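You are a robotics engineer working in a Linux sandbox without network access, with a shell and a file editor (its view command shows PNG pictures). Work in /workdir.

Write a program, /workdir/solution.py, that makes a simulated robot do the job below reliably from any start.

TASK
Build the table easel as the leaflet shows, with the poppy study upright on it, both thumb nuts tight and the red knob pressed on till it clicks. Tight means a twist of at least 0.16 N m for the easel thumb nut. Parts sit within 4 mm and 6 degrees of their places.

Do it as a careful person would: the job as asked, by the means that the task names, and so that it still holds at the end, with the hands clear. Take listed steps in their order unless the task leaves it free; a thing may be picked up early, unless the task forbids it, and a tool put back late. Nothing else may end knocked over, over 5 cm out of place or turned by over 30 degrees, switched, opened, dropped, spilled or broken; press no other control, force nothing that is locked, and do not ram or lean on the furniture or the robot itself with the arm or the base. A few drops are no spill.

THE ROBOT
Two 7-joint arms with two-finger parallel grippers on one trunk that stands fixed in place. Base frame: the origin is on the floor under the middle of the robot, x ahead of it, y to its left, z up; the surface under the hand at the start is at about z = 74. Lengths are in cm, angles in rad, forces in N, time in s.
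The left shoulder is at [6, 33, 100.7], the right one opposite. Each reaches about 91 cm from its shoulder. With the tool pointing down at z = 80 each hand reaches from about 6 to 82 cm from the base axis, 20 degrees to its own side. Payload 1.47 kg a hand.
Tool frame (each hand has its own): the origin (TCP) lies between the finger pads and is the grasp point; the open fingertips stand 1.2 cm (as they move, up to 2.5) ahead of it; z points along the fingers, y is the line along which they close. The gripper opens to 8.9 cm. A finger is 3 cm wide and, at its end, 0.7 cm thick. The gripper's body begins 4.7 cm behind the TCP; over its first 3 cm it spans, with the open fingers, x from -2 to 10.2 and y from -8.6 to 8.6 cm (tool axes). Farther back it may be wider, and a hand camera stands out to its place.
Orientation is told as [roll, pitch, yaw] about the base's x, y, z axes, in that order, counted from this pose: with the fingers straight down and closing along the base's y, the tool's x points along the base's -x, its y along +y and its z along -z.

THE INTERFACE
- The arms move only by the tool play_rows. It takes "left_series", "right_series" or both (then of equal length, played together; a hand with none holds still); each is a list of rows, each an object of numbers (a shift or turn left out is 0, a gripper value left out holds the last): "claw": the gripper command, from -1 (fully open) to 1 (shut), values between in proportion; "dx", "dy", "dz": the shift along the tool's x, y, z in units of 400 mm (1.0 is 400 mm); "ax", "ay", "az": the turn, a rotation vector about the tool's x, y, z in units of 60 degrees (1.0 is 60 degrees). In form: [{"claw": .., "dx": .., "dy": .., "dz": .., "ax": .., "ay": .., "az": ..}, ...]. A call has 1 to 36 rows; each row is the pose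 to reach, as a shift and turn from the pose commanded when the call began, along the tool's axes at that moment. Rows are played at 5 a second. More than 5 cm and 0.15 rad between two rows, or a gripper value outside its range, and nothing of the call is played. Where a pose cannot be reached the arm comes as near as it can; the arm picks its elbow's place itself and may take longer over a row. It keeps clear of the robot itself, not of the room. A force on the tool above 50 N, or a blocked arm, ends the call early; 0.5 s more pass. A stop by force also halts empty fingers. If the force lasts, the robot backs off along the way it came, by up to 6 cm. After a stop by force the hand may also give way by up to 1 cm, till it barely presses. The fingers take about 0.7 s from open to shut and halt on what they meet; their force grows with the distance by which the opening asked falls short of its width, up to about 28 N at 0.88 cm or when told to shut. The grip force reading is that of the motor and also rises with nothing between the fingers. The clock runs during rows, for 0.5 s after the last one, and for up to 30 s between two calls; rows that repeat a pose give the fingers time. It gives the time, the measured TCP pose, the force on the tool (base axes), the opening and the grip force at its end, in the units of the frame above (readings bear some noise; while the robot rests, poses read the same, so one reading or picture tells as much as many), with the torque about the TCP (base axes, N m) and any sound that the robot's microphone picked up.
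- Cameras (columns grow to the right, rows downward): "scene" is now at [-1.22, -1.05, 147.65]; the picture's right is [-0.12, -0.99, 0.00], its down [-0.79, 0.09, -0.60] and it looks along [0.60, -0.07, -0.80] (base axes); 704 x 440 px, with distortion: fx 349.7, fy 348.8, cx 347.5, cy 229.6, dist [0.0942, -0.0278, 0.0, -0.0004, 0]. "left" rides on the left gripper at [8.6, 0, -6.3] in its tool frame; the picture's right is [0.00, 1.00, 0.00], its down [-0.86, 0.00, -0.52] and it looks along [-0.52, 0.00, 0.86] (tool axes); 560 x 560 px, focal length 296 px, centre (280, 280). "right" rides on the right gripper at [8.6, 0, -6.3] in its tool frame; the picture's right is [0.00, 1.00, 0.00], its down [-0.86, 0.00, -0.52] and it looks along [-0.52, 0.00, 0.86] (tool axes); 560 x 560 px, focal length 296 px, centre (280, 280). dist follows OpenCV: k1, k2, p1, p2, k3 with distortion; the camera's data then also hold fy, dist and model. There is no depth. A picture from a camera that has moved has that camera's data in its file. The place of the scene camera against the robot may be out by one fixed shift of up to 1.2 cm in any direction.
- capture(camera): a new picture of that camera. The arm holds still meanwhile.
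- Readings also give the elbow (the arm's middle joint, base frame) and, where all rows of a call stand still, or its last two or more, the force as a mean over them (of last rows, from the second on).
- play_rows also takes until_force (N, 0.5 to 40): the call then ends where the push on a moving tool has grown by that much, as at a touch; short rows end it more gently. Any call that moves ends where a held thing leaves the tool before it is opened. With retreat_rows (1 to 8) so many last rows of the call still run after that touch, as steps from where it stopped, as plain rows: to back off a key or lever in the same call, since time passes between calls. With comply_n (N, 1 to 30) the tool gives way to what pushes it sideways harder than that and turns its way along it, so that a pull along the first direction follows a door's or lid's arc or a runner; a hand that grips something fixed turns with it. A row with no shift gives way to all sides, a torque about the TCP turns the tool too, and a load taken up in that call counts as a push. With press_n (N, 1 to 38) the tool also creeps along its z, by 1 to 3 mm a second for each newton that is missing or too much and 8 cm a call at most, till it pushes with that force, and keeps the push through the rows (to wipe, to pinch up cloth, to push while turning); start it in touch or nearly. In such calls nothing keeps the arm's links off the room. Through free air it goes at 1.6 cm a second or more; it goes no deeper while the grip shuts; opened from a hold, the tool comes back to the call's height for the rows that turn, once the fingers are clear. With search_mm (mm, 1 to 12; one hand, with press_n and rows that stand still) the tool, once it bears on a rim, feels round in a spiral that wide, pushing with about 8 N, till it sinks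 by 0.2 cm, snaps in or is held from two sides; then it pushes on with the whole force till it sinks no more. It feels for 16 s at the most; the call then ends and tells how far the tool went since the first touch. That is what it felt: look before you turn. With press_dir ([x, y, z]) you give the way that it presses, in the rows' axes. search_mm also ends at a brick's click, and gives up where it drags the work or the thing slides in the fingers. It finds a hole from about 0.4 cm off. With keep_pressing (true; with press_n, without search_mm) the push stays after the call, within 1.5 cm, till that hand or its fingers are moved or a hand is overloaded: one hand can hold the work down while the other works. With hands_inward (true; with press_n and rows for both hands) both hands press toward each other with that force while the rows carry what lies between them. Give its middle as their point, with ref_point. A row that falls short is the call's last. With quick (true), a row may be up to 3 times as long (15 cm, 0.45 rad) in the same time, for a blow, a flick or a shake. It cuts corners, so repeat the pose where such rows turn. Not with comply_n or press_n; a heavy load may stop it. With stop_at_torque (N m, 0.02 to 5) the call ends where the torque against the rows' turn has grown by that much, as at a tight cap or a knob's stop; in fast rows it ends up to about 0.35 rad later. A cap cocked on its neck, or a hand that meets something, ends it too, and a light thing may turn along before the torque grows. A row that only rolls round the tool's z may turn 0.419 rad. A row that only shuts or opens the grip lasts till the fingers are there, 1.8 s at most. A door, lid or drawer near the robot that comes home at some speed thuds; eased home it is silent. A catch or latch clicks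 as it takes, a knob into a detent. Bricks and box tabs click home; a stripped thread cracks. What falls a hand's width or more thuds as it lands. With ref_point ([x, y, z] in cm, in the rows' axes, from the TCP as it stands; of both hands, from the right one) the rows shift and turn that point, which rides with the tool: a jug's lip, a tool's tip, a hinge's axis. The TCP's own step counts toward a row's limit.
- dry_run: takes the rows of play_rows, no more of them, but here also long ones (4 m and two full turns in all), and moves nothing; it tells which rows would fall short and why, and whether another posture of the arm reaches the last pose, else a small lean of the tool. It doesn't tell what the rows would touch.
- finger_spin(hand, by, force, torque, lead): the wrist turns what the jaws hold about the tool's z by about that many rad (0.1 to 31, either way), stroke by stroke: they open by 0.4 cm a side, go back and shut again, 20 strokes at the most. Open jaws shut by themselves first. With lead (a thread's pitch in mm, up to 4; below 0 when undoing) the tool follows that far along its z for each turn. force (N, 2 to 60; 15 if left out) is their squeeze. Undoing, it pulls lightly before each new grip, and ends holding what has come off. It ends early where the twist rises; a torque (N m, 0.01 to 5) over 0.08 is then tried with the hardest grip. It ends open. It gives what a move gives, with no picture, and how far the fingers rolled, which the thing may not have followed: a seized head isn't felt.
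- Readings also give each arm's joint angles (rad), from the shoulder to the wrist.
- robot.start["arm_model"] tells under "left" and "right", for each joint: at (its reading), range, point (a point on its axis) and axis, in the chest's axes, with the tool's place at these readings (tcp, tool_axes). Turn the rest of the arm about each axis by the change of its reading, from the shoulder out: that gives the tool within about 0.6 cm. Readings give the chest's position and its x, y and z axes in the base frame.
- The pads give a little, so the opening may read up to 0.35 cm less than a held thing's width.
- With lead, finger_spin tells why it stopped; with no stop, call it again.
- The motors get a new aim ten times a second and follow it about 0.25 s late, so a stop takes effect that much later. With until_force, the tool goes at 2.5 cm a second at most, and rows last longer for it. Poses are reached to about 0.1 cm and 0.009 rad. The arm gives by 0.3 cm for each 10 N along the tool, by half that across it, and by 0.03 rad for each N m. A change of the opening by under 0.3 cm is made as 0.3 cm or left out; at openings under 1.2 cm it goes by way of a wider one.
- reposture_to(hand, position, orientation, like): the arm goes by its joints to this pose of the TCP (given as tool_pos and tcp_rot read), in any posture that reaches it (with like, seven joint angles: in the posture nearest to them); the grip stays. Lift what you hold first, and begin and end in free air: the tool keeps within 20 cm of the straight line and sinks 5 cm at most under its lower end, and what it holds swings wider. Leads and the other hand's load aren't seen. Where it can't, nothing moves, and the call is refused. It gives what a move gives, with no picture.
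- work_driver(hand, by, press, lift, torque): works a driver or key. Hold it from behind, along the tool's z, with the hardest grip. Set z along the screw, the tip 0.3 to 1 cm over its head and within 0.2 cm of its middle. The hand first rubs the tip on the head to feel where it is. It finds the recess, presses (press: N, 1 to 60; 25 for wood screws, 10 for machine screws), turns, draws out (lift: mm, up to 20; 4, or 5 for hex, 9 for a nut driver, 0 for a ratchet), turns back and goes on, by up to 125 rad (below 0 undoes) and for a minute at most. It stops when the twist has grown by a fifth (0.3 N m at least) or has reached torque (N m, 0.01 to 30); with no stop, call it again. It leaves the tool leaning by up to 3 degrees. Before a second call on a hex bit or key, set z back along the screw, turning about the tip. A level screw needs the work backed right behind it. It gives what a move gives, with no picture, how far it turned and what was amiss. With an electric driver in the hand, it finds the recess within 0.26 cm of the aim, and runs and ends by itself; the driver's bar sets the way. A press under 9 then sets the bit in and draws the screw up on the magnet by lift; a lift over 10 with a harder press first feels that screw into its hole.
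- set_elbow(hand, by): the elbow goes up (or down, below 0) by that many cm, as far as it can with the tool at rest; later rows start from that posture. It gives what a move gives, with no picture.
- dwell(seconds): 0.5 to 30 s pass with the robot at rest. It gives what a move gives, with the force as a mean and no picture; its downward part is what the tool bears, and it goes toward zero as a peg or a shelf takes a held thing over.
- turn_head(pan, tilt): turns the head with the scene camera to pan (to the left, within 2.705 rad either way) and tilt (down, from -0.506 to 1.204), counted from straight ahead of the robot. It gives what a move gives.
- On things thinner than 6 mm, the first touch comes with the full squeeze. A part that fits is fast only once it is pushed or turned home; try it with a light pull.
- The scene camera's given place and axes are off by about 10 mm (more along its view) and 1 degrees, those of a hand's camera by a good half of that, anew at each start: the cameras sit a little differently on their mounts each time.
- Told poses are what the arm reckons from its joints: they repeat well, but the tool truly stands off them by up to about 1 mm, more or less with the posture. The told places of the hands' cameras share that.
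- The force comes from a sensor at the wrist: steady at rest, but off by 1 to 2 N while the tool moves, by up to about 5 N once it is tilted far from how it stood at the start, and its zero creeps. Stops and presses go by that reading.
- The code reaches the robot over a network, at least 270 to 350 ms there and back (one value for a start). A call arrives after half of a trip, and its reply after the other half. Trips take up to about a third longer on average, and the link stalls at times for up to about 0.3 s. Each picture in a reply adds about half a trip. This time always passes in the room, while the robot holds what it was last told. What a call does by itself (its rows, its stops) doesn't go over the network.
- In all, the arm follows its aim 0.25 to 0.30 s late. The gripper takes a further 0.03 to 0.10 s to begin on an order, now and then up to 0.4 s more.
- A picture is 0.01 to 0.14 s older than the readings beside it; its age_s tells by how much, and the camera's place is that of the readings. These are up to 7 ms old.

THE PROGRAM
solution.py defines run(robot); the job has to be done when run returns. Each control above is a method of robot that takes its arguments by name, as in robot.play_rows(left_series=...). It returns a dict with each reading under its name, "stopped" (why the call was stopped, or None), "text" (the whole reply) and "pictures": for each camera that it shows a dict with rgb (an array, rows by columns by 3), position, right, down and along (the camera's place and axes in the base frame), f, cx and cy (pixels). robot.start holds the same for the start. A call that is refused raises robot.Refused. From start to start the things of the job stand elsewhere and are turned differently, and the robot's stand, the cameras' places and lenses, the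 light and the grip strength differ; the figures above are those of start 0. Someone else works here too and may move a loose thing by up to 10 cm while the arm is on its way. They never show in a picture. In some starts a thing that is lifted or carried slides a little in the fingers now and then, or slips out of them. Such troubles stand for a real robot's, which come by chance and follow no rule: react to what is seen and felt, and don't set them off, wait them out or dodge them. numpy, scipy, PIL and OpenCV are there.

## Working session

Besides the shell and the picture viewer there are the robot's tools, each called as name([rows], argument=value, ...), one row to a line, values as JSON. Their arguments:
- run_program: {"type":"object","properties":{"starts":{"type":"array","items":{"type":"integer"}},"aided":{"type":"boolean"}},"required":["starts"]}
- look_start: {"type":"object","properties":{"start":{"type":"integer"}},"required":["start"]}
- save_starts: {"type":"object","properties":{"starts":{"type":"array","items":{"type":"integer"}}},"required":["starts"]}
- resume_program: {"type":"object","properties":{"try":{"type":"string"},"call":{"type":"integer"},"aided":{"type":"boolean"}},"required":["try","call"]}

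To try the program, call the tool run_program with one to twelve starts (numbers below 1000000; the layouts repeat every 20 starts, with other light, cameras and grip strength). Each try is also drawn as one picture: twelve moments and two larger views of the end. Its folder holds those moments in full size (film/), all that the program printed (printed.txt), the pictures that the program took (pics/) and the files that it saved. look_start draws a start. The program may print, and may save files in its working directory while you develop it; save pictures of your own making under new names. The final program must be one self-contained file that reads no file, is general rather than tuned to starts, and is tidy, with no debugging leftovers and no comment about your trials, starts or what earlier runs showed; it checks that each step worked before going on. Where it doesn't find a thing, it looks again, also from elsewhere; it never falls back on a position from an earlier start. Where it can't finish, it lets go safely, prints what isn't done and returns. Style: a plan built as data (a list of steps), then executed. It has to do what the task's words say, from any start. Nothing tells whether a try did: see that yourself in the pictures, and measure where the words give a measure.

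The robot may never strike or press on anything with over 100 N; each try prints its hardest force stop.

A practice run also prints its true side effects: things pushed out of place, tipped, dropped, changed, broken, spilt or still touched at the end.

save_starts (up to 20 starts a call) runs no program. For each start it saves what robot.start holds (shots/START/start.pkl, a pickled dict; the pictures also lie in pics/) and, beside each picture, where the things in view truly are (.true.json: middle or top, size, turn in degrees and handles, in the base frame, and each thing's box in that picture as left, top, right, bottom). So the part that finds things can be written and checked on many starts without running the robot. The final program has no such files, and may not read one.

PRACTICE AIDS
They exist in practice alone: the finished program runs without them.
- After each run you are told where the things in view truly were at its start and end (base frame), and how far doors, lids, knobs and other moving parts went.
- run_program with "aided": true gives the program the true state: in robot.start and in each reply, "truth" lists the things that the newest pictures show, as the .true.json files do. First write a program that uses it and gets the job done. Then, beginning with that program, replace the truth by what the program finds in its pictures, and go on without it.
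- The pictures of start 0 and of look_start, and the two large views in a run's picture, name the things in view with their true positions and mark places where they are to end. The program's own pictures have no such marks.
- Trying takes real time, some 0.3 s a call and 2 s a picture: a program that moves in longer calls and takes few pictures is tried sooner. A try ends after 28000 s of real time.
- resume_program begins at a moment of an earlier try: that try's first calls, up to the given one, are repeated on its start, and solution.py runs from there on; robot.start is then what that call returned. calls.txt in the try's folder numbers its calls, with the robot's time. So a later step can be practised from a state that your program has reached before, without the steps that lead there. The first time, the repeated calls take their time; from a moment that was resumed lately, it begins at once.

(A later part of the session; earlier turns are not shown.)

```bash
cd /workdir; cat > src/i_handle.py <<'E'
# ---------------------------------------------------------------------------- handling parts

class Handler(Mover):
    """Finds loose parts, takes them up and sets them down."""
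    ABOVE = pose(0.35 * Z)    # a part is planned to be set down so much higher than it will be
    work_room = Boxes()       # where parts are better not set down

    def look(self, *arms):
        return [arm.capture(self.other(arm)) for arm in arms]

    def overview(self, arm, spots):
        """Pictures from above; each spot is the camera's position and the hand's yaw and lean."""
        views = []
        for position, yaw, lean in spots:
            T = pose(axes=DOWN) @ turn(Z, yaw) @ turn(Y, lean)
            tools = np.array([shift(*(position - (T @ CAMERA)[:3, 3]))
                              @ T @ turn(Z, slack) for slack in (0, 0.4, -0.4)])
            q, costs = self.postures(arm, tools, self.obstacles(arm))
            costs[arm.hand(WIDE_OPEN).gaps(tools, self.obstacles(arm)) < 2] = np.inf
            best = np.argmin(costs + (0, 1, 1))
            if costs[best] < np.inf and self.attempt_travel(arm, tools[best], q[best]):
                views += self.look(arm)
        return views

    def survey(self, aside=0.0):
        """Pictures of the whole table from both hands."""
        views = []
        for arm, y, side in zip(self.arms, (14, -30), (1, -1)):
            views += self.overview(arm, [((31, y + aside, 116), 0, 0.25),
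                                         ((44, y - aside, 116), side * PI / 2, 0.25),
                                         ((60, y + aside, 116), PI, 0.54)])
        return views

    def views_round(self, point):
        """Pictures of a place on the table from three sides, by an empty hand."""
        arm = min(self.arms, key=lambda arm: 100 * bool(arm.load)
                  + np.linalg.norm(point + 4 * Y - arm.linkage.shoulder))
        tall = any(np.linalg.norm((t.T[:3, 3] - point)[:2]) < 25 for t in self.scene.riders())
        height, out = 41 if tall else 32, (point - arm.linkage.shoulder) * (1, 1, 0)
        middle = arm.linkage.shoulder * (1, 1, 0) + unit(out) * np.clip(np.linalg.norm(out), 32, 58)
        bearing, spots = -np.arctan2(out[1], out[0]), []
        for swing, lean in ((PI, 0.54), (PI / 2, 0.3), (-PI / 2, 0.3)):
            side = (pose(axes=DOWN) @ turn(Z, bearing + swing))[:3, 0]
            spots.append((middle + (TABLE + height) * Z + side * (0.54 - lean) * height,
                          bearing + swing, lean))
        return self.overview(arm, spots)

    def take_stock(self):
        """Calibrates the cameras and finds everything, looking again for what is missing."""
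        scene, views = self.scene, []
        for aside in (0, 9, -9):
            views += self.survey(aside)
            if not scene.base.guess and scene.calibrate(views):
                for arm in self.arms[::-1]:
                    x, y = scene.base.T[:2, 3]
                    views += self.overview(arm, [((min(x - 3, 62), y, 106), PI, 0.54)])
                scene.calibrate(views)
            if scene.base.guess:
                scene.chart_table(views)
                scene.take_stock(views, anyhow=aside < 0)
                scene.refine(views)
                scene.chart_table(views)
            LOG("missing", [t.kind.name for t in scene.things if not t.guess])
            if len(scene.known()) == len(scene.things):
                return
        raise Trouble("not found: " + ", ".join(t.kind.name for t in scene.things if not t.guess))

    def relocate(self, thing, near):
        """Looks for a thing that is not where it was thought to be, and checks the others too."""
        scene, views = self.scene, self.look(*self.arms)
        for more, least in ((list, 0.8), (lambda: self.views_round(near), scene.SURE - 0.05),
                            (self.survey, 0.6), (lambda: self.survey(9), 0.5)):
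            views += more()
            if scene.find(thing, views, anyhow=more is not list, least=least):
                LOG("found again:", thing.kind.name, thing.T[:3, 3], thing.T[2, :3], thing.level)
                return scene.review(views, [thing]) if more is not list else None
        raise Trouble(f"the {thing.kind.name} cannot be found")

    # ---- taking up

    def wishes(self, kind, below=np.inf):
        """The pairs of arm and grip for a kind of part, with their costs, up to some cost."""
        return {(arm, grip): grip.cost
                for arm in self.arms for grip in kind.grips if grip.cost < below}

    def picks(self, thing, wishes):
        """Stances for taking a thing where it is; a grip that has failed on it costs more."""
        parts = [thing.T @ T for T in thing.kind.turns]
        found = self.stances(wishes, parts, thing.exit, self.scene.boxes([thing]))
        for stance in found:
            stance.cost += thing.misses[stance.arm, stance.grip]
        return sorted(found, key=lambda stance: stance.cost)

    def grasp(self, thing, stance):
        """Closes the hand on a thing. If a look shows it elsewhere, it is only found again."""
        arm, grip = stance.arm, stance.grip
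        opening = grip.width + 2 * grip.play
        LOG("grasp", thing.kind.name, arm.side, thing.kind.grips.index(grip), round(stance.cost, 2), stance.T[:3, 3])
        self.travel(arm, stance.hover, stance.q, stance.sweep(), opening)
        if not self.scene.confirms(self.look(arm), thing) and not thing.carrier:
            self.relocate(thing, thing.T[:3, 3])
            return False
        part = thing.T @ thing.kind.turns[stance.tag]
        if thing.kind.axis is not None:
            part = pose(part[:3, 3], aligned(stance.T @ inv(grip.T), part, thing.kind.axis))
        goal = part @ grip.T
        LOG("off by", gap(goal, stance.T))
        if (gap(goal, stance.T) > np.array([1.0, 0.2])).any():
            return False
        way = stance.hover[:3, 3] - stance.T[:3, 3]
        sides = hand_boxes(opening + 2).at(along(goal, way, [0.35, 0.6]))
        near = 1 if sides.touch(self.scene.boxes([thing]), 0.5) or not thing.level else 0.6
        arm.move(pose(near * way) @ goal, opening=opening)
        if arm.move(goal, step=0.5, until_force=5) and self.still_there(arm, thing):
            arm.set_fingers(0)
            if -0.5 < arm.opening - grip.width < 0.3:
                thing.set(inv(arm.tool) @ part, arm, shift(0, 0, finger_reach(grip.width) - 0.7))
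                arm.load, arm.grip = thing, grip
                return True
            arm.set_fingers(opening)
        LOG("missed")
        thing.misses[arm, grip] += 1
        arm.move(pose(way) @ goal)
        if thing.misses.total() % 2 == 0 and not thing.carrier:
            self.scene.find(thing, self.views_round(thing.T[:3, 3]), True, 0.6)
        return False

    def still_there(self, arm, thing):
        """Whether a last look from between the open fingers leaves no doubt about the thing."""
        seen, nudge = self.scene.sightings(thing, self.look(arm)), Guess(cm=0.1, rad=0.01)
        seen[0].chain = seen[0].chain + [nudge]
        fit(seen, [nudge])
        LOG("still there", len(seen[0]), support(seen), SHOW([seen[0].view], seen))
        return len(seen[0]) < 40 or support(seen) > 0.45

    def take(self, thing, stance):
        """Grasps and lifts a thing, and sees how it sits in the fingers."""
        arm, way = stance.arm, thing.exit
        if not self.grasp(thing, stance):
            return False
        arm.move(pose(unit(way)) @ arm.aim, pose(way) @ arm.aim)
        self.check_load(arm)
        return True

    def check_load(self, arm, *others, earlier=()):
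        """Measures the held thing anew, with any things that it is to meet; gives the sightings
        of those."""
        if not arm.holds():
            raise Trouble(f"the {arm.load.kind.name} is no longer in the fingers")
        views = self.look(arm, self.other(arm)) if others else self.look(arm)
        _, *seen = self.scene.measure(views, [arm.load, *others], earlier)
        guess = arm.load.guess
        LOG("in hand", to_twist(inv(guess.nominal) @ guess.T))
        if (gap(guess.nominal, guess.T) > np.array([0.25, 0.04])).any():
            guess.settle((1, 0, 1, 0, 1, 0))
        for thing, sightings in zip(others, seen):
            if in_view(sightings) and support(sightings) < 0.45:
                raise Trouble(f"the {thing.kind.name} is not where it was")
        return sum(seen, [])

    # ---- setting down

    def held(self, arm):
        """The grip that the hand has on its load, as last seen."""
        return Grip(inv(arm.load.local), arm.grip.width, 0, arm.grip.play)

    def let_go(self, arm):
        arm.load, arm.engaged = None, False
        arm.set_fingers(min(arm.grip.width + 2 * arm.grip.play, WIDE_OPEN))
        self.withdraw(arm, 1.5)

    def set_down(self, arm, stance):
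        """Carries the load to a stance over the table and leaves it there."""
        thing = arm.load
        self.travel(arm, stance.hover, stance.q, stance.sweep())
        part = inv(self.ABOVE) @ stance.T @ inv(stance.grip.T)
        self.check_load(arm)
        goal = part @ inv(thing.local)
        arm.move(pose(0.7 * thing.LIFT) @ goal)
        if not arm.move(pose(0.8 * Z) @ goal, step=0.5, until_force=5):
            raise Trouble(f"something is in the way of the {thing.kind.name}")
        arm.move(pose(-0.3 * Z) @ goal, step=0.12, until_force=2.5)
        thing.set(part)
        thing.misses.clear()
        self.let_go(arm)

    def spots(self, thing, keep_out):
        """Free places for a thing in holders and on the table, the likeliest to serve first."""
        scene, kind = self.scene, thing.kind
        x, y = np.mgrid[scene.near_edge + 3:78:3, -51:40:3].reshape(2, -1)
        points = np.column_stack([x, y, np.full(len(x), TABLE)])
        reach = np.min([np.linalg.norm((points - arm.linkage.shoulder)[:, :2], axis=1)
                        for arm in self.arms], 0)
        cost = 0.03 * np.linalg.norm(points - thing.T[:3, 3], axis=1) + ((reach - 46) / 14) ** 2
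        yaws = np.arange(12) * PI / 6 if kind.axis is not Z else [0]
        places = np.array([pose(p) @ turn(Z, yaw) for p in points for yaw in yaws])
        poses, body = places @ kind.rests[0], kind.shape.body
        gaps = np.minimum(body.gaps(poses, scene.boxes([thing])), body.gaps(poses, keep_out) + 1.0)
        a, b, _ = abs(body.at(kind.rests[0]).corners()).max((0, 1)) + 2
        floor = np.mgrid[-a:a:int(2 * a) * 1j, -b:b:int(2 * b) * 1j, 0:1].reshape(3, -1)
        cells = Chart.cells((places[:, :3, :3] @ floor + places[:, :3, 3:]).transpose(0, 2, 1))
        cells = np.clip(cells, 0, np.array(Chart.SIZE) - 1)
        free = scene.bare[cells[..., 0], cells[..., 1]].all(1) & (gaps > 1.3)
        cost = np.repeat(cost, len(yaws)) + 0.5 * (3 - gaps) + self.random.uniform(0, 0.6, len(poses))
        order = np.argsort(cost + 3 * (body.gaps(poses, self.work_room) < 0))
        others = [t.T[:3, 3] for t in scene.known([thing]) if t.kind is kind]
        slots = [T for T in scene.slots(kind) if all(np.linalg.norm(T[:3, 3] - p) > 1.5 for p in others)]
        return slots + list(poses[order[free[order]]])

    def putting(self, thing, nows, laters, keep_out):
        """A stance, if there is one, for setting a thing down with one of the wishes in nows, such
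        that one of those in laters can take it up again."""
        spots, turns, things = self.spots(thing, keep_out), thing.kind.turns, self.scene.boxes([thing])
        size = 24 if len(turns) < 8 else 4
        for first in range(0, min(len(spots), 16 * size), size):
            parts = np.array([T @ spin for T in spots[first:first + size] for spin in turns])
            puts, again = self.stances(nows, self.ABOVE @ parts, thing.LIFT, things), {}
            for s in self.stances(laters, parts, thing.LIFT, things)[::-1] if puts else []:
                again[s.tag // len(turns)] = s.cost + laters[s.arm, s.grip]
            options = [(s.cost + nows[s.arm, s.grip] + again[s.tag // len(turns)], s)
                       for s in puts if s.tag // len(turns) in again]
            if options:
                return min(options, key=lambda option: option[0])[1]
        return None

    def hand_over(self, arm):
        """Passes the load to the other hand, in the air and in a grip fit for building."""
        thing, taker, options = arm.load, self.other(arm), []
        holder = hand_boxes(arm.opening + 2 * arm.grip.play).at(along(SAME, -Z, (0, 3)))
        axes = Rotation.from_quat(self.random.normal(size=(150, 4))).as_matrix()
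        tools = np.array([pose((38, 0, 114), R) @ pose(-thing.kind.middle) for R in axes]) @ inv(thing.local)
        q, costs = self.postures(arm, tools, self.obstacles(arm))
        costs[arm.hand().gaps(tools, self.obstacles(arm) + self.trunk) < 3] = np.inf
        best = np.argsort(costs)[:40]
        for grip, (tag, spin) in itertools.product(thing.kind.grips, enumerate(thing.kind.turns)):
            relative, hand = thing.local @ spin @ grip.T, hand_boxes(grip.width + 2 * grip.play)
            sweep = hand.at(relative @ along(SAME, -Z, (0, 3, 7)))
            if grip.cost < SPARE and len(options) < 200 and not sweep.touch(holder, 0.3):
                goals = tools[best] @ relative
                hovers = goals @ shift(0, 0, -7)
                found = zip(best, goals, hovers, *self.postures(taker, hovers, self.obstacles(arm)))
                options += [(k, Stance(taker, grip, T, hover, posture, grip.cost + cost + costs[k], tag))
                            for k, T, hover, posture, cost in found if cost + costs[k] < np.inf]
        for k, stance in sorted(options, key=lambda option: option[1].cost):
            if not (stance.sweep().touch(arm.linkage.links(q[k][None]), 2.5)
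                    or stance.sweep().touch(self.obstacles(arm) + self.trunk, 1.5)):
                LOG("hand over", thing.kind.name)
                self.travel(arm, tools[k], q[k])
                arm.engaged = True
                if not self.grasp(thing, stance):
                    break
                return self.let_go(arm)
        raise Trouble(f"the {thing.kind.name} can be neither set down nor handed over")

    def set_aside(self, arm, laters, keep_out=Boxes()):
        """Sets the load down where one of the wishes in laters, or else any, can take it again."""
        thing = arm.load
        for holder in (arm, self.other(arm)):
            if holder is not arm:
                self.hand_over(arm)
            for wishes in (laters, self.wishes(thing.kind)):
                stance = self.putting(thing, {(holder, self.held(holder)): 0}, wishes, keep_out)
                if stance:
                    return self.set_down(holder, stance)
        raise Trouble(f"there is no free place for the {thing.kind.name}")

    def shift_thing(self, thing, laters, keep_out=Boxes()):
        """Moves a loose thing to a place from which one of the wishes in laters can take it."""
        for _ in range(5):
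            picks = {(s.arm, s.grip): s for s in self.picks(thing, self.wishes(thing.kind))[::-1]}
            if not picks:
                raise Trouble(f"no hand can get at the {thing.kind.name}")
            nows = {wish: s.cost for wish, s in sorted(picks.items(), key=lambda p: p[1].cost)[:8]}
            put = self.putting(thing, nows, laters, keep_out)
            pick = picks[(put.arm, put.grip) if put else next(iter(nows))]
            if self.take(thing, pick):
                found = put and self.stances([(put.arm, self.held(put.arm))], put.T @ inv(put.grip.T),
                                             thing.LIFT, self.scene.boxes([thing]))
                if found:
                    return self.set_down(pick.arm, found[0])
                return self.set_aside(pick.arm, laters, keep_out)
        raise Trouble(f"the {thing.kind.name} could not be taken up")

    def empty_hand(self, arm):
        if arm.load:
            self.set_aside(arm, self.wishes(arm.load.kind, 0.5))

    def clear(self, boxes):
        """Moves the loose parts that lie within the boxes to places outside them."""
        for thing in self.scene.movable():
            if thing.shape.hull.at(thing.T).touch(boxes):
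                LOG("clearing", thing.kind.name)
                self.shift_thing(thing, self.wishes(thing.kind, 0.5), boxes.grown(0.5))


E
python3 - <<'E'
from ed import *
between('h_motion.py','    def take_viewpoint(',None,'''    def take_viewpoint(self, arm, *arguments, **options):
        """Goes to the best viewpoint that there is a way to; tells whether there was any."""
        return any(q is None or self.attempt_travel(arm, tool, q)
                   for tool, q in self.viewpoint(arm, *arguments, **options)[:6])


''')
sub('h_motion.py','''    def spread(self, arm):''','''    def attempt_travel(self, arm, goal, q):
        """Travels if there is a way, and tells whether there was."""
        try:
            self.travel(arm, goal, q)
            return True
        except NoWay as trouble:
            LOG("no way:", trouble)
            return False

    def spread(self, arm):''')
sub('h_motion.py','raise Trouble(f"there is no clear way','raise NoWay(f"there is no clear way')
sub('h_motion.py','raise Trouble(f"the {arm.side} arm cannot make way','raise NoWay(f"the {arm.side} arm cannot make way')
sub('e_arm.py','''class Linkage:''','''class NoWay(Trouble):
    """No move could be planned."""


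class Impasse(Exception):
    """A step went wrong in such a way that another attempt could do harm."""


class Linkage:''')
sub('g_scene.py','found.append((T, likeness))','found.append((T, np.sqrt(max(likeness, 0))))')
sub('a_math.py','import collections\n','import collections\nimport contextlib\n')
sub('a_math.py','are calibrated on the fingers and the easel base','are calibrated on the easel base')
E
python3 --version
```

```text
Python 3.13.15
```

```bash
cd /workdir; grep -H "found again" runs/0*/dbg.txt | cut -c1-110 | tail -20; python3 - <<'E'
from ed import *
between('j_build.py','@dataclass(eq=False)\nclass Step','# ---------------------------------------------------------------------------- building','''@dataclass(eq=False)
class Step:
    """One step of the leaflet.

    seat: the part's pose on the base. approach: where it comes from, in the base's axes.
    gates: the holes or posts that it meets on the way, each as a list of (point on the part,
    name of an earlier step, point on that step's part). finish: the Builder method that brings it
    home through the last gate. way: its direction of travel, in its own axes. beyond: how far past
    its seat it is pushed to make sure that it bears; below 0 it is let go that much short of it.
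    peek: a place beside the first gate from which the part hides nothing. otherwise: another way
    to the same end.
    """
    name: str
    kind: str
    seat: np.ndarray = None
    approach: tuple = ()
    gates: tuple = ()
    finish: str = "push_home"
    way: tuple = (0, 0, -1)
    beyond: float = 0.4
    peek: tuple = ()
    otherwise: "Step" = None


FOOT = 0.8           # height of the feet of everything that stands in the base
THREAD_PITCH = 1.0   # mm
NUT_TORQUE = 0.22    # N m, with a margin over the 0.16 that counts as tight
O = (0, 0, 0)
SIDES = (("right", 7.5), ("left", -7.5))


def pin_step(side, x, face, otherwise=None):
    """A pin that goes into an upright from the front (face -1) or from the back (face 1)."""
    return Step(f"{side} pin", "pin", shift(x, 2, FOOT + 5.6) @ HALF_TURN[face > 0],
                (0, 6.4 * face, 0), [[((0, 2.6, 0), f"{side} upright", (0, 0.8 * face, 5.63))]],
                way=(0, 1, 0), beyond=0, otherwise=otherwise)


PLAN = [
    Step("base", "base"),
    *(Step(f"{side} upright", "upright", shift(x, 2, FOOT), (0, 0, 5.2),
           [[(O, "base", (x, 2, 2.8))]]) for side, x in SIDES),
    *(Step(f"{side} brace", "brace", shift(x, 4.825, FOOT), (0, 1.8, 5),
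           [[((0, 0.225, 0), "base", (x, 5.05, 2.8))]]) for side, x in SIDES),
    *(pin_step(side, x, -1, pin_step(side, x, 1)) for side, x in SIDES),
    Step("ledge", "ledge", shift(0, 1.05, FOOT + 6), (0, 0, 16),
         [[((x, 0.95, 0), f"{side} upright", (0, 0, 17.3)) for side, x in SIDES]],
         beyond=-1.0, peek=(0, -3.5, 3.6)),
    Step("mast", "mast", shift(0, 2, FOOT), (0, 0, 10.7),
         [[(O, "ledge", (0, 0.95, 1.4))], [(O, "base", (0, 2, 2.8))]]),
    Step("cross rail", "rail", shift(0, 2, FOOT + 17.3), (0, 0, 9.3),
         [[(O, "mast", (0, 0, 23.6))],
          [((x, 0, 0), f"{side} upright", (0, 0, 19.7)) for side, x in SIDES]], peek=(0, -3, 2)),
    *(Step(f"{side} washer", "washer", shift(x, 2, FOOT + 18.5), (0, 0, 4),
           [[(O, f"{side} upright", (0, 0, 19.7))]], beyond=-0.3) for side, x in SIDES),
    *(Step(f"{side} thumb nut", "nut", shift(x, 2, FOOT + 18.8), (0, 0, 4),
           [[(O, f"{side} upright", (0, 0, 19.7))]], "screw_down") for side, x in SIDES),
    Step("poppy study", "study", shift(0, -0.62, FOOT + 7.42) @ turn(X, -0.08), (0, -2, 4),
         [[(O, "ledge", (0, -1.65, 2.2))]]),
    Step("top clamp", "clamp", shift(0, 1.5, FOOT + 20.5), (0, 0, 6.2),
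         [[((0, 0.5, 0.6), "mast", (0, 0, 23.6))]]),
    Step("red knob", "knob", shift(0, 2, FOOT + 23.6), (0, 0, 3.6),
         [[(O, "mast", (0, 0, 24.4))]], "click_on"),
    Step("water pot", "pot", shift(-7, -5, FOOT), (0, -1, 5), [[(O, "base", (-7, -5, 2.8))]]),
    Step("brush beaker", "beaker", shift(7, -5, FOOT), (0, -1, 5), [[(O, "base", (7, -5, 2.8))]]),
]


''')
between('j_build.py','class Builder(Handler):','    def __init__(self, robot):','''class Thrust:
    """A held part on its way through a gate. Depths count from the gate's mouth."""
    STANDOFF = -0.45
    INSIDE = 0.35

    def __init__(self, arm, at_gate, way):
        self.arm, self.at_gate, self.way = arm, at_gate, way

    def depth(self, tool=None):
        return ((self.arm.tool if tool is None else tool) - self.at_gate)[:3, 3] @ self.way

    def at(self, depth, line):
        """The tool's pose at a depth, on the line through another pose."""
        return pose((depth - self.depth(line)) * self.way) @ line

    def push(self, depth, force, step=0.1, line=None):
        """Goes on to a depth, on its own line or another, unless the push grows by force."""
        line = self.arm.aim if line is None else line
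        self.arm.move(self.at(self.depth(), line), self.at(depth, line), step=step, until_force=force)
        LOG("pushed", round(self.depth(), 2), "of", round(depth, 2))
        return self.depth()

    def probe(self, depth, enough, force, radii, line, step=0.1):
        """Backs off and pushes again, on lines round the given one, till it gets deep enough."""
        side = unit(np.cross(self.way, (1, 2, 3)))
        for radius in radii:
            for angle in np.linspace(0, 2 * PI, int(45 * radius) + 1, endpoint=False):
                if self.depth() > enough:
                    return
                self.arm.move(self.at(self.depth() - 0.3, self.arm.aim))
                self.push(depth, force, step, pose(radius * moved(turn(self.way, angle), side)) @ line)

    def enter(self, rubbing):
        """Gets the part in. If the rim stops it, it rubs or hops round till it finds the hole."""
        if 0.1 < self.push(0.6, 3, line=self.at_gate) < 0.5:
            self.push(0.7, 4)
        if rubbing and self.depth() < self.INSIDE:
            self.arm.press(self.way, 8, search_mm=3)
            LOG("felt", self.arm.tool[:3, 3] - self.at_gate[:3, 3])
        elif not rubbing:
            self.probe(0.6, self.INSIDE, 3, (0.12, 0.24), self.at_gate)
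        return self.depth() > self.INSIDE

    def slide(self, depth, enough, force, step=0.1):
        """Pushes on to a depth, easing the part this way and that where it binds too soon."""
        for radius in (0, 0.07, 0.13):
            if radius:
                self.probe(depth, enough, force, [radius], self.arm.aim, step)
            elif self.depth() < depth - 0.05:
                self.push(depth, force, step)
        return self.depth() > enough - 0.3


class Builder(Handler):
    """Carries out the steps of the plan."""
    WORK_ROOM = Boxes.of(((-16, -20, 0), (16, 14, 9)))

''')
between('j_build.py','    def rehearse(self','    def choose_site','''    def rehearse(self, site):
        """How awkward the steps would be for the arms with the base at a site."""
        scene, base, costs = self.scene, flat(*site), []
        gone, built = scene.movable() + [scene.base], scene.base.shape.hull.at(base)
        for step in PLAN[1:]:
            gone = gone + scene.every(step.kind)
            costs.append(self.easiest(step, base, scene.boxes(gone) + built)[0])
            built += KINDS[step.kind].shape.hull.at(base @ step.seat)
        LOG("rehearsed", site, round(sum(costs), 1), np.round(costs, 1))
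        return sum(costs)

''')
sub('j_build.py','self.picks(base, list(itertools.product(self.arms, base.kind.grips)))','self.picks(base, self.wishes(base.kind))')
between('j_build.py','''                base.set(SAME, pivot=SAME)''','    def place_base','''                T = arm.tool @ inv(stance.grip.T)
                base.set(flat(*T[:2, 3], yaw_of(T)))
                self.let_go(arm)
            arm.move(pose(base.LIFT / 2) @ arm.aim)
            self.spread(arm)
            if not self.scene.confirms(self.look(arm), base):
                self.relocate(base, base.T[:3, 3])

''')
sub('j_build.py','''                if arm.load:
                    self.set_aside(arm, self.handy(arm.load.kind))
            tracks''','''                self.empty_hand(arm)
            tracks''')
between('j_build.py','    def fitting(self, kind)',None,'''    def seatings(self, step, wishes, base, things):
        """Stances for putting a part in its place. An arm that reaches round to the other arm's
        side of the easel leaves that little room to watch from."""
        seat = base @ step.seat @ pose(min(step.beyond, 0) * np.array(step.way))
        found = self.stances(wishes, [seat @ T for T in KINDS[step.kind].turns],
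                             base[:3, :3] @ step.approach, things)
        for s in found:
            wrist = moved(s.T, -22 * Z) - seat[:3, 3]
            s.cost += 0.15 * max(-wrist[1] * np.sign(s.arm.linkage.shoulder[1]), 0)
        return sorted(found, key=lambda stance: stance.cost)

    def easiest(self, step, base, things):
        """How awkward a step is, and the way of doing it that is least so. What comes from a
        holder has to go in as it is taken."""
        kind, options = KINDS[step.kind], []
        wishes = self.wishes(kind, SPARE)
        if self.scene.slots(kind):
            wishes = {(s.arm, s.grip) for thing in self.scene.loose() if thing.kind is kind
                      for s in self.picks(thing, wishes)} or wishes
        for way in filter(None, (step, step.otherwise)):
            found = self.seatings(way, wishes, base, things)
            options.append((found[0].cost + (way is not step) if found else 50, way))
        return min(options, key=lambda option: option[0])

    def fetch(self, step):
        """Gets the step's part into a hand so that it can be put in place; gives that stance."""
        scene, kind = self.scene, KINDS[step.kind]
        fitting = self.wishes(kind, SPARE)

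        def seatings(wishes, without):
            return self.seatings(step, wishes, scene.base.T, scene.boxes(without))

        for _ in range(9):
            for arm in self.arms:
                if arm.load and arm.load.kind is kind and arm.grip.cost < SPARE:
                    held = self.held(arm)
                    as_meant = (gap(held.T, arm.grip.T) < np.array([0.45, 0.1])).all()
                    for grip in [held] + [arm.grip] * bool(as_meant):
                        for stance in seatings([(arm, grip)], [arm.load]):
                            return stance
                self.empty_hand(arm)
            things = [t for t in scene.loose() if t.kind is kind]
            things = [t for t in things if not t.level] or things
            finals = {(s.arm, s.grip): s.cost for s in seatings(fitting, things[:1])[::-1]}
            if not finals:
                blocked = seatings(fitting, scene.movable())
                if not blocked:
                    raise Trouble("no hand reaches the place")
                self.clear(blocked[0].sweep().grown(1.2))
                continue
            options = [(s.cost + finals[s.arm, s.grip], thing, s)
                       for thing in things for s in self.picks(thing, finals)]
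            if options:
                self.take(*min(options, key=lambda option: option[0])[1:])
            else:
                LOG("relay", kind.name)
                self.shift_thing(things[0], finals)
        raise Trouble(f"no {kind.name} could be taken up in a way that serves")

    # ---- lining it up by sight

    def gate_pose(self, step, gate):
        """The pose in which the part just meets a gate: square to the base, or to two posts."""
        hosts = [self.built[name].T for _, name, _ in gate]
        own = np.array([point for point, _, _ in gate], float)
        theirs = np.array([moved(T, point) for T, (_, _, point) in zip(hosts, gate)])
        axes = (self.scene.base.T @ step.seat)[:3, :3]
        if len(gate) > 1:
            up = unit(np.mean(hosts, 0)[:3, 2] * (1, 1, 1))
            back = unit(np.cross(up, theirs[0] - theirs[1]))
            axes = np.column_stack([np.cross(back, up), back, up])
        return pose(theirs.mean(0) - axes @ own.mean(0), axes)

    def hosts(self, gate):
        return list({self.built[name]: None for name in [n for _, n, _ in gate] + ["base"]})

    def blindness(self, tools, subjects, points, way):
        """How far, in cm, cameras on hands at these poses leave the part's place against its
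        hosts in doubt, across its way. Subjects are (shape, pose), the part first."""
        fixed = Boxes.join(shape.core.at(T) for shape, T in subjects) + self.scene.boxes(
            [arm.load for arm in self.arms if arm.load], "core")
        hands = Boxes.join(hand_boxes(opening).at(tool)[:-3] for tool, opening in tools)
        total = np.tile(np.eye(3) / 0.3 ** 2, (len(points), 1, 1))
        for tool, _ in tools:
            camera = tool @ CAMERA
            eye, known = camera[:3, 3], np.tile(np.eye(3), (2, len(points), 1, 1))
            for k, (shape, T) in enumerate(subjects):
                edge, tangents = shape.outline(moved(inv(T), eye), 0.03)
                edge, tangents = moved(T, edge), tangents @ T[:3, :3].T
                local = moved(inv(camera), edge)
                keep = (abs(local[:, :2]).max(1) < 0.85 * local[:, 2]) & ~(fixed + hands).hide(edge, eye)
                pull = unit(np.cross(tangents, edge - eye)) * 500 / np.linalg.norm(local, axis=1)[:, None]
                near = keep / (1 + (np.linalg.norm(edge - points[:, None], axis=2) / 3.5) ** 2)
                known[min(k, 1)] += np.einsum("pn,ni,nj->pij", near, pull, pull)
            total += np.linalg.inv(np.linalg.inv(known).sum(0))
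        across = np.eye(3) - 0.9 * np.outer(way, way)
        return np.sqrt(np.einsum("ij,pji->p", across, np.linalg.inv(total)).max())

    def watch(self, step, gate, stance):
        """Brings the free hand's camera to where it best sees the part meet the gate."""
        arm, watcher = stance.arm, self.other(stance.arm)
        meeting = self.gate_pose(step, gate)
        way = meeting[:3, :3] @ step.way
        part = pose(Thrust.STANDOFF * way) @ meeting
        holder = part @ arm.load.kind.turns[stance.tag] @ inv(arm.load.local)
        points = moved(meeting, [point for point, _, _ in gate])
        subjects = [(arm.load.shape, part)] + [(host.shape, host.T) for host in self.hosts(gate)]
        taken = stance.sweep() + arm.boxes() + arm.load.shape.hull.at(part)
        spread = np.ptp(points, axis=0).max()

        def flaw(tool):
            return 40 * self.blindness([(holder, arm.opening), (tool, WIDE_OPEN)], subjects, points, way)

        if not self.take_viewpoint(watcher, points.mean(0), taken, flaw,
                                   reach=(14 + spread / 4, 24 + spread / 4)):
            self.retire(watcher)

    def line_up(self, step, gate, stance):
        """Brings the part to just before a gate and gives its thrust through that."""
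        arm, thing, earlier = stance.arm, stance.arm.load, []
        own, spin = [point for point, _, _ in gate], inv(thing.kind.turns[stance.tag])
        if step.peek and gate is step.gates[0]:
            goal = self.gate_pose(step, gate) @ pose(step.peek) @ inv(thing.T @ spin) @ arm.tool
            arm.move(pose(max(goal[2, 3] - arm.aim[2, 3], 0) * Z) @ arm.aim, goal, step=2)
        for attempt in range(7):
            seen = self.check_load(arm, *self.hosts(gate), earlier=earlier)
            earlier = earlier or seen
            meeting, part = self.gate_pose(step, gate), thing.T @ spin
            thrust = Thrust(arm, meeting @ inv(part) @ arm.tool, meeting[:3, :3] @ step.way)
            off = moved(inv(meeting) @ part, own) - own
            aside = np.linalg.norm(np.cross(off, step.way), axis=1).max()
            LOG("line up", off.round(3).tolist(), to_twist(inv(meeting) @ part)[3:])
            if (aside < 0.11 + 0.02 * attempt and abs(thrust.depth() - thrust.STANDOFF) < 0.3
                    and gap(meeting, part)[1] < 0.025 + 0.005 * attempt):
                return thrust
            if thrust.depth() > thrust.STANDOFF + 0.2:
                thrust.push(thrust.STANDOFF, 8, 0.5)
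            thrust.push(thrust.STANDOFF, 6, 0.5, thrust.at_gate)
        raise Trouble(f"the {step.kind} cannot be lined up")

    # ---- bringing it home by feel

    def enter(self, step, gate, stance):
        """Gets the part into a gate and gives its thrust. Rubbing suits the firm base; the other
        parts stand loose and would be dragged along by it."""
        for attempt in range(3):
            thrust = self.line_up(step, gate, stance)
            if thrust.enter((gate[0][1] == "base") != (attempt == 1) and step.way[2] != 0):
                return thrust
            thrust.push(thrust.STANDOFF, 10, 0.3)
        raise Trouble(f"the {step.kind} does not go in")

    def push_home(self, step, stance):
        """Slides the part through its last gate to its seat."""
        point, name, host_point = step.gates[-1][0]
        travel = moved(step.seat, point) - moved(self.built[name].seat, host_point)
        home = travel @ step.seat[:3, :3] @ step.way + min(step.beyond, 0)
        thrust = self.enter(step, step.gates[-1], stance)
        if not ((home < thrust.depth() + 0.9 or thrust.slide(home - 0.5, home - 0.7, 5, 0.35))
                and thrust.slide(home + max(step.beyond, 0), home - 0.25, 4)):
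            raise Trouble(f"the {step.kind} is stuck on its way")
        LOG("left", home - thrust.depth())

    def screw_down(self, step, stance):
        """Sets the nut on its stud and turns it till it is tight."""
        arm, nut = stance.arm, stance.arm.load
        thrust = self.line_up(step, step.gates[-1], stance)
        thrust.push(0.7, 3, line=thrust.at_gate)
        for _ in range(4):
            arm.command("finger_spin", hand=arm.side, by=31, lead=THREAD_PITCH, torque=NUT_TORQUE)
            arm.aim = arm.tool
            LOG("SPIN", arm.tool[:3, 3], arm.reply.get("fingers rolled"), arm.reply.get("strokes"), arm.reply.get("heard"))
            if "torque asked for" in (arm.reply["stopped"] or ""):
                return
        nut.set(step.seat, self.scene.base, step.seat)
        self.let_go(arm)
        if self.examine(step, nut):
            raise Impasse("the nut does not get tight")
        raise Trouble("the nut did not catch on its thread")

    def click_on(self, step, stance):
        """Presses the knob on, harder each time, till it is heard to click."""
        thrust = self.enter(step, step.gates[-1], stance)
        for force in (20, 30, 38):
            thrust.push(2.5, force, 0.15)
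            LOG("CLICK", stance.arm.tool[:3, 3], stance.arm.force, stance.arm.reply.get("heard"))
            if any(word in str(stance.arm.reply.get("heard")) for word in ("click", "snap")):
                return
        raise Trouble("the knob does not click")

    def put_in(self, step):
        """Fetches the step's part, puts it in its place and lets go; gives the part."""
        if step.otherwise:
            step = self.easiest(step, self.scene.base.T, self.scene.boxes(self.scene.loose()))[1]
        stance = self.fetch(step)
        arm, thing = stance.arm, stance.arm.load
        LOG("seating", arm.side, round(stance.cost, 2), step.approach)
        self.travel(arm, stance.hover, stance.q, stance.sweep())
        arm.engaged = True
        try:
            for gate in step.gates[:-1]:
                self.watch(step, gate, stance)
                self.enter(step, gate, stance).slide(1.2, 0.9, 4)
            self.watch(step, step.gates[-1], stance)
            getattr(self, step.finish)(step, stance)
        except Trouble as trouble:
            LOG("TROUBLE in put_in", trouble)
            if not arm.load:
                raise
            way = (self.scene.base.T @ step.seat)[:3, :3] @ step.way
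            Thrust(arm, stance.hover, way).push(0, 15, 0.5)
            if self.still_holds(arm):
                raise
            finished = step.finish == "push_home"
        else:
            finished = True
        thing.set(step.seat, self.scene.base, step.seat)
        self.let_go(arm)
        self.spread(arm)
        if not self.examine(step, thing, finished):
            raise Trouble(f"the {step.kind} is not in its place")
        thing.seat, self.built[step.name] = step.seat, thing

    # ---- checking, and starting afresh

    def still_holds(self, arm):
        arm.play([arm.aim] * 3, 0)
        return arm.holds()

    def inspect(self, arm, thing):
        """A picture of a built-in part from a good place, if the arm can get to one."""
        base, middle = self.scene.base, moved(thing.T, thing.kind.middle)
        subjects = [(thing.shape, thing.T), (base.shape, base.T)]

        def flaw(tool):
            sight = unit((tool @ CAMERA)[:3, 3] - middle) @ thing.T[:3, :3]
            facing = max([sight @ normal for _, _, normal in thing.shape.marks], default=1)
            return (40 * self.blindness([(tool, WIDE_OPEN)], subjects, middle[None], 0 * Z)
                    + 10 * (facing < 0.4))

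        there = self.take_viewpoint(arm, middle, self.other(arm).boxes(), flaw)
        return self.look(arm) if there else []

    def examine(self, step, thing, finished=True):
        """Tells whether a part that was let go at its seat sits there. If not, it counts as loose:
        where it was seen or, if it was not seen, in an unknown place."""
        scene, views, helpers = self.scene, self.look(*self.arms), list(self.arms)
        while True:
            seen = scene.measure(views, [thing, scene.base])[0]
            share, home = support(seen), thing.kind.like(thing.local, step.seat, 0.4, 0.15)
            LOG("seated", step.name, to_twist(inv(step.seat) @ thing.local), "share", share, marked(seen), home)
            if share > 0.75 and home or not helpers:
                break
            thing.guess.T = thing.guess.nominal
            views += self.inspect(helpers.pop(), thing)
        if share < 0.4 or share < 0.75 and marked(seen) < 0.3:
            thing.guess, thing.carrier = None, None
            return False
        if share < 0.65:
            thing.guess.T, home = thing.guess.nominal, True
        if not (home and finished):
            way = (scene.base.T @ step.seat)[:3, :3] @ step.way
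            thing.set(thing.T, level=False)
            thing.exit = way * min(scene.base.T[:3, :3] @ step.approach @ way, -6)
        return home and finished

    def recover(self):
        """Backs both hands off and finds out where things are after a mishap."""
        scene, near = self.scene, self.scene.base.T[:3, 3]
        for arm in self.arms:
            if arm.load and not self.still_holds(arm):
                arm.load.guess, arm.load.carrier, arm.load, near = None, None, None, arm.tool[:3, 3]
            arm.engaged = False
            self.withdraw(arm, 1.5)
            self.spread(arm)
        views = self.look(*self.arms)
        if in_view(scene.sightings(scene.base, views)) and not scene.confirms(views, scene.base):
            self.relocate(scene.base, scene.base.T[:3, 3])
        for thing in scene.things:
            if not thing.guess:
                self.relocate(thing, near)

    def do(self, step):
        """Carries out a step, starting it afresh after a mishap."""
        for attempt in range(5):
            try:
                if attempt:
                    self.recover()
                self.place_base()
                if step.name not in self.built:
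                    self.put_in(step)
                return
            except Trouble as trouble:
                LOG("TROUBLE", trouble)
                reason = str(trouble)
        raise Impasse(reason)

    def stand_down(self):
        """Sets down what the hands still hold and takes them clear of the work."""
        for action, arm in itertools.product((self.empty_hand, self.retire), self.arms):
            arm.engaged = False
            with contextlib.suppress(Trouble):
                action(arm)


def run(robot):
    builder = Builder(robot)
    try:
        builder.take_stock()
        for step in PLAN:
            builder.do(step)
    except (Trouble, Impasse) as reason:
        print(f"Stopped: {reason}.")
    builder.stand_down()
    undone = [step.name for step in PLAN if step.name not in builder.built]
    print(f"Not done: {', '.join(undone)}." if undone else "The easel is built.")
''')
between('e_arm.py','    def press(self','    def set_fingers','''    def press(self, way, force, **options):
        """Lets the tool creep along a way till it presses with a force."""
        self.play([self.aim], press_n=force, press_dir=(way @ self.aim[:3, :3]).tolist(), **options)
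        self.aim = self.tool

''')
sub('j_build.py',"[:3, 2] * (1, 1, 1))","[:3, 2])")
# dev harness
sub('/workdir/devrun.py','''    except Trouble as e:
        LOG("TROUBLE", traceback.format_exc()); print("trouble:", e)''','''    except (Trouble, Impasse) as e:
        LOG("GAVE UP", traceback.format_exc()); print("trouble:", e)''')
sub('/workdir/devrun.py','''    print("done up to"''','''    if not UNTIL:
        try: b.stand_down()
        except Exception as e: LOG("CRASH", traceback.format_exc()); print("crash:", repr(e))
    print("done up to"''')
sub('/workdir/devrun.py','''def _cap(self, other):
''','''def _cap(self, other):
    if _ROBOT[0].t > 2700: raise Impasse("dev time limit")
''')
sub('/workdir/fake.py','''    def still_there(s,*a): return True''','''    def still_there(s,*a): return True
    def examine(s,*a): return True''')
sub('/workdir/fake.py','''sc.measure=lambda views,things,wide=1,u=0:[1]*len(things)''','''sc.measure=lambda views,things,*a,**k:[[] for t in things]; sc.confirms=lambda *a:True''')
sub('/workdir/fake.py','''except Trouble as e''','''except (Trouble,Impasse) as e''')
sub('/workdir/fake.py',"s.state['heard']='x'","s.state['heard']='snap'")
E
ls v/scene*.pkl; time python3 fake.py -v 0 2>&1 | tail -40 | cut -c1-200
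```

```text
runs/009_start2/dbg.txt:  53  112.3 found again: base [52.703 -9.017 74.021]
runs/016_start20/dbg.txt:  49  101.6 found again: base [59.67 -6.54 74.01]
runs/016_start21/dbg.txt:  60  117.6 found again: base [49.942 -8.704 74.028]
runs/016_start25/dbg.txt:  32   73.2 found again: base [52.621 -6.548 74.005]
runs/016_start25/dbg.txt:  96  167.0 found again: upright [28.116 31.116 74.8  ]
runs/016_start28/dbg.txt:  38   85.7 found again: base [54.683 -9.558 73.981]
runs/016_start30/dbg.txt:  38   85.3 found again: base [59.718 -9.642 73.98 ]
runs/016_start30/dbg.txt: 334  563.0 found again: base [62.005  0.381 73.995]
runs/016_start31/dbg.txt:  45   89.7 found again: base [54.962 -2.033 74.013]
runs/016_start37/dbg.txt: 143  255.2 found again: base [59.506 -5.913 74.055]
runs/016_start38/dbg.txt:  38   86.2 found again: base [59.728 -6.632 73.962]
runs/016_start39/dbg.txt:  31   72.9 found again: base [ 58.352 -11.422  74.024]
v/scene0.pkl
v/scene1.pkl
v/scene14.pkl
v/scene16.pkl
v/scene2.pkl
v/scene3.pkl
v/scene4.pkl
v/scene5.pkl
v/scene6.pkl
v/scene7.pkl
v/scene8.pkl
v/scene9.pkl
    0 base track 3.54 [[63.47, -7.11, -0.69], [59.0, -4.0, -0.15]]
    0 clearing ledge
    0 grasp ledge right 1 0.38 [51.61, 5.82, 76.67]
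    32 grasp base left 6 0.15 [59.83, -2.46, 78.01]
    41 drag 16 of 16
    49 ==== right upright
    49 grasp upright left 3 0.14 [62.71, 23.38, 76.99]
    60 seating left 0.46 (0, 0, 5.2)
    66 viewpoints 108 31 [1.57, 1.57, 1.62]
    89 ==== left upright
    89 grasp upright left 3 0.27 [49.59, 32.57, 76.98]
    100 seating left 0.54 (0, 0, 5.2)
    112 viewpoints 106 31 [1.56, 1.62, 1.63]
    131 ==== right brace
    131 relay brace
    131 grasp brace left 14 6.19 [69.43, 8.99, 76.94]
    154 grasp brace left 0 0.23 [53.34, 23.06, 79.17]
    167 seating left 0.86 (0, 1.8, 5)
    172 viewpoints 59 31 [1.4, 1.42, 1.48]
    192 ==== left brace
    192 relay brace
    192 grasp brace left 5 6.26 [75.22, 6.53, 78.37]
    216 grasp brace left 0 0.17 [55.8, 25.09, 79.17]
    227 seating left 0.71 (0, 1.8, 5)
    229 viewpoints 52 31 [1.17, 1.56, 1.72]
    246 ==== right pin
    246 grasp pin right 0 1.7 [40.04, -16.0, 77.63]
    258 seating right 1.11 (0, -6.4, 0)
    265 viewpoints 111 31 [1.76, 1.85, 1.95]
    284 ==== left pin
    284 grasp pin left 0 0.77 [39.33, -19.73, 77.63]
    300 seating left 2.64 (0, -6.4, 0)
    304 viewpoints 129 3 [3.04, 3.17, 6.49]
    329 ==== ledge
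    329 TROUBLE no hand reaches the place
    329 TROUBLE no hand reaches the place
    329 TROUBLE no hand reaches the place
    329 TROUBLE no hand reaches the place
    329 TROUBLE no hand reaches the place
0 ledge: no hand reaches the place | site [59.   -4.   -0.15] t 332 cpu 15 short 0 ['ledge', 'DRAG', 'brace', 'brace']
real	0m15.894s
user	0m15.765s
sys	0m0.238s
```

```bash
cd /workdir; cat > x4.py <<'E'
from fake import *
step=[s for s in PLAN if s.name=='ledge'][0]
built={s.name:KINDS[s.kind].shape.hull.at(s.seat if s.seat is not None else SAME) for s in PLAN[:7]}
for drop in (0.6,1.0,1.3,1.6):
  for k,g in enumerate(KINDS['ledge'].grips[:2]):
    hand=hand_boxes(g.width+2*g.play)+hand_boxes(g.width)[:4]
    tools=along(step.seat@shift(0,0,drop)@g.T,np.array(step.approach),np.linspace(0,1,8))
    print(drop,k,{n:hand.gaps(tools,b,1.3).round(2).tolist() for n,b in built.items() if hand.gaps(tools,b,1.3).min()<0.7})
E
python3 x4.py
```

```text
0.6 0 {'right upright': [-0.02, 0.79, 1.3, 1.3, 1.3, 1.3, 1.3, 1.3]}
0.6 1 {'left upright': [-0.02, 0.79, 1.3, 1.3, 1.3, 1.3, 1.3, 1.3]}
1.0 0 {'right upright': [-0.02, 1.19, 1.3, 1.3, 1.3, 1.3, 1.3, 1.3]}
1.0 1 {'left upright': [-0.02, 1.19, 1.3, 1.3, 1.3, 1.3, 1.3, 1.3]}
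1.3 0 {'right upright': [0.03, 1.3, 1.3, 1.3, 1.3, 1.3, 1.3, 1.3]}
1.3 1 {'left upright': [0.03, 1.3, 1.3, 1.3, 1.3, 1.3, 1.3, 1.3]}
1.6 0 {'right upright': [0.07, 1.3, 1.3, 1.3, 1.3, 1.3, 1.3, 1.3]}
1.6 1 {'left upright': [0.07, 1.3, 1.3, 1.3, 1.3, 1.3, 1.3, 1.3]}
```

```bash
cd /workdir; cat > x4.py <<'E'
from fake import *
step=[s for s in PLAN if s.name=='ledge'][0]
built=Boxes.join(KINDS[s.kind].shape.hull.at(s.seat if s.seat is not None else SAME) for s in PLAN[:7])
for drop in (0.3,1.0):
  print('drop',drop,'rows x, cols lean')
  leans=np.arange(-0.4,0.81,0.1); print('     ',leans.round(1))
  for x in np.arange(-5,5.1,0.5):
    row=[]
    for lean in leans:
      g=grips([(x,0,0.15)],-Z,(X,),5.1,{lean:0})[0]
      hand=hand_boxes(g.width+2*g.play)+hand_boxes(g.width)[:4]
      tools=along(step.seat@shift(0,0,drop)@g.T,np.array(step.approach),np.linspace(0,1,16))
      row.append(hand.gaps(tools,built,1.3).min())
    if max(row)>0.1: print(x,np.round(row,2))
E
python3 x4.py
```

```text
drop 0.3 rows x, cols lean
      [-0.4 -0.3 -0.2 -0.1 -0.   0.1  0.2  0.3  0.4  0.5  0.6  0.7  0.8]
drop 1.0 rows x, cols lean
      [-0.4 -0.3 -0.2 -0.1 -0.   0.1  0.2  0.3  0.4  0.5  0.6  0.7  0.8]
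-5.0 [-1.35 -1.35 -1.35 -0.7  -1.57 -2.64 -2.59 -3.24 -2.51 -1.79 -1.08 -0.4   0.11]
4.0 [-3.13 -2.73 -2.79 -1.83 -0.57 -0.02  0.2  -0.02 -0.65 -0.97 -1.99 -2.75 -3.52]
5.0 [-2.51 -3.24 -2.59 -2.64 -1.57 -0.55  0.02  0.26 -0.02 -0.64 -0.99 -1.82 -2.82]
```

```bash
cd /workdir; cat > x4.py <<'E'
from fake import *
step=[s for s in PLAN if s.name=='ledge'][0]
built=Boxes.join(KINDS[s.kind].shape.hull.at(s.seat if s.seat is not None else SAME) for s in PLAN[:7])
for drop in (1.0,1.5,2.0):
  print('drop',drop,'rows x, cols lean')
  leans=np.arange(0.1,0.41,0.05); print('     ',leans.round(2))
  for x in np.arange(3.25,5.1,0.25):
    row=[]
    for lean in leans:
      g=grips([(x,0,0.15)],-Z,(X,),5.1,{lean:0})[0]
      hand=hand_boxes(g.width+2*g.play)+hand_boxes(g.width)[:4]
      tools=along(step.seat@shift(0,0,drop)@g.T,np.array(step.approach),np.linspace(0,1,16))
      row.append(hand.gaps(tools,built,1.3).min())
    if max(row)>0.1: print(x,np.round(row,2))
E
python3 x4.py
```

```text
drop 1.0 rows x, cols lean
      [0.1  0.15 0.2  0.25 0.3  0.35 0.4 ]
3.75 [-0.02 -0.02  0.12 -0.02 -0.02 -0.42 -0.8 ]
4.0 [-0.02 -0.02  0.2  -0.02 -0.02 -0.19 -0.65]
4.25 [-0.02 -0.02  0.15  0.07 -0.02 -0.02 -0.42]
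4.5 [-0.05 -0.02  0.1   0.31 -0.02 -0.02 -0.19]
4.75 [-0.3  -0.02  0.07  0.37  0.07 -0.02  0.02]
5.0 [-0.55 -0.03  0.02  0.31  0.26 -0.02 -0.02]
drop 1.5 rows x, cols lean
      [0.1  0.15 0.2  0.25 0.3  0.35 0.4 ]
3.25 [ 0.14  0.26 -0.02 -0.02 -0.26 -0.72 -0.82]
3.5 [ 0.11  0.44  0.07 -0.02 -0.02 -0.48 -0.82]
3.75 [ 0.09  0.4   0.22 -0.02  0.02 -0.25 -0.69]
4.0 [ 0.07  0.36  0.46  0.04 -0.02 -0.01 -0.46]
4.25 [ 0.05  0.32  0.64  0.19 -0.02  0.22 -0.23]
4.5 [-0.05  0.29  0.59  0.43  0.02  0.15  0.  ]
4.75 [-0.3   0.22  0.54  0.68  0.17  0.12  0.23]
5.0 [-0.55 -0.03  0.49  0.79  0.41  0.12  0.35]
drop 2.0 rows x, cols lean
      [0.1  0.15 0.2  0.25 0.3  0.35 0.4 ]
3.25 [ 0.63  0.33 -0.02  0.21 -0.11 -0.55 -0.51]
3.5 [ 0.61  0.58  0.07  0.17  0.13 -0.31 -0.61]
3.75 [ 0.58  0.83  0.32  0.17  0.36 -0.08 -0.5 ]
4.0 [ 0.45  0.86  0.56  0.17  0.41  0.16 -0.27]
4.25 [ 0.2   0.72  0.81  0.31  0.41  0.39 -0.04]
4.5 [-0.05  0.47  0.8   0.56  0.41  0.62  0.2 ]
4.75 [-0.3   0.22  0.74  0.8   0.41  0.62  0.43]
5.0 [-0.55 -0.03  0.49  0.8   0.56  0.62  0.66]
```

```bash
cd /workdir; python3 - <<'E'
from ed import *
sub('f_parts.py','grips([(3.5, 0, 0.15)], -Z, (X,), 5.1','grips([(4.25, 0, 0.15)], -Z, (X,), 5.1')
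sub('f_parts.py','grips([(-3.5, 0, 0.15)], -Z, (-X,), 5.1','grips([(-4.25, 0, 0.15)], -Z, (-X,), 5.1')
sub('j_build.py','beyond=-1.0','beyond=-1.5')
import pickle,glob,os
from rp import *
for d in sorted(glob.glob('runs/016_start*')):
    n=int(d.split('start')[1])%20
    if os.path.exists(f'v/scene{n}.pkl') or not os.path.exists(d+'/state_stock.pkl'): continue
    b=Replay(d).state('stock'); sc=b.scene
    if all(t.guess for t in sc.things): pickle.dump((None,[(t.kind.name,t.T) for t in sc.things],sc.bare,sc.top,sc.near_edge),open(f'v/scene{n}.pkl','wb')); print('saved',n)
E
time ./fk.sh $(ls v/scene*.pkl | tr -dc '0-9\n')
```

```text
saved 10
saved 11
saved 12
saved 15
saved 17
saved 18
saved 19
      row falls short left [ 53.5 -13.   98.4] [[ 0.68  1.06  0.1   0.45  0.09  1.83 -2.09]]
      row falls short left [ 53.6 -13.5  98.4] [[ 0.69  1.01  0.08  0.45  0.1   1.81 -2.09]]
      row falls short right [ 44.3 -33.2  79.5] [[-1.64 -0.04  1.78  2.88  0.39 -0.19  2.95]]
0 ok | site [59.   -4.   -0.15] t 1137 cpu 21 short 0 ['ledge', 'DRAG', 'brace', 'brace', 'nut', 'clamp']
1 ok | site [ 51.5 -10.    0.3] t 1076 cpu 20 short 0 ['ledge', 'brace', 'DRAG', 'brace']
2 ok | site [56.5 -7.   0. ] t 1057 cpu 18 short 0 ['ledge', 'brace', 'DRAG']
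3 ok | site [ 54. -10.   0.] t 997 cpu 16 short 0 ['DRAG', 'brace']
4 ok | site [56.5 -4.   0. ] t 1154 cpu 18 short 0 ['ledge', 'rail', 'DRAG', 'brace', 'brace', 'clamp', 'knob']
5 ok | site [54.   -4.   -0.15] t 1020 cpu 16 short 0 ['DRAG', 'brace']
6 ok | site [54.  -7.   0.3] t 1035 cpu 17 short 0 ['ledge', 'DRAG', 'brace']
7 ok | site [51.5  -7.   -0.15] t 1084 cpu 18 short 0 ['ledge', 'brace', 'DRAG', 'brace', 'clamp']
8 ok | site [54.   -7.   -0.15] t 1033 cpu 17 short 0 ['DRAG', 'brace', 'ledge']
9 ok | site [54.  -4.  -0.3] t 1113 cpu 19 short 0 ['ledge', 'rail', 'DRAG', 'brace', 'brace', 'clamp']
10 ok | site [59.  -7.  -0.3] t 1017 cpu 18 short 0 ['DRAG', 'brace']
11 ok | site [56.5 -4.   0. ] t 1017 cpu 18 short 0 ['ledge', 'DRAG']
12 ok | site [49.  -7.   0.3] t 1074 cpu 19 short 0 ['ledge', 'DRAG', 'brace', 'brace']
14 ok | site [54.  2.  0.] t 1105 cpu 18 short 0 ['ledge', 'rail', 'brace', 'DRAG', 'brace']
15 ok | site [ 51.5 -10.    0. ] t 1062 cpu 18 short 0 ['ledge', 'DRAG', 'brace']
16 ok | site [54. -4.  0.] t 1195 cpu 21 short 1 ['ledge', 'brace', 'beaker', 'DRAG', 'DRAG', 'brace', 'clamp', 'knob']
17 ok | site [59.  -7.  -0.3] t 1009 cpu 17 short 0 ['DRAG', 'brace']
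18 ok | site [59.  -4.  -0.3] t 1034 cpu 19 short 0 ['DRAG', 'brace']
19 ok | site [ 56.5 -10.    0.3] t 1017 cpu 16 short 3 ['DRAG']
real	3m2.559s
user	5m39.009s
sys	0m3.390s
```

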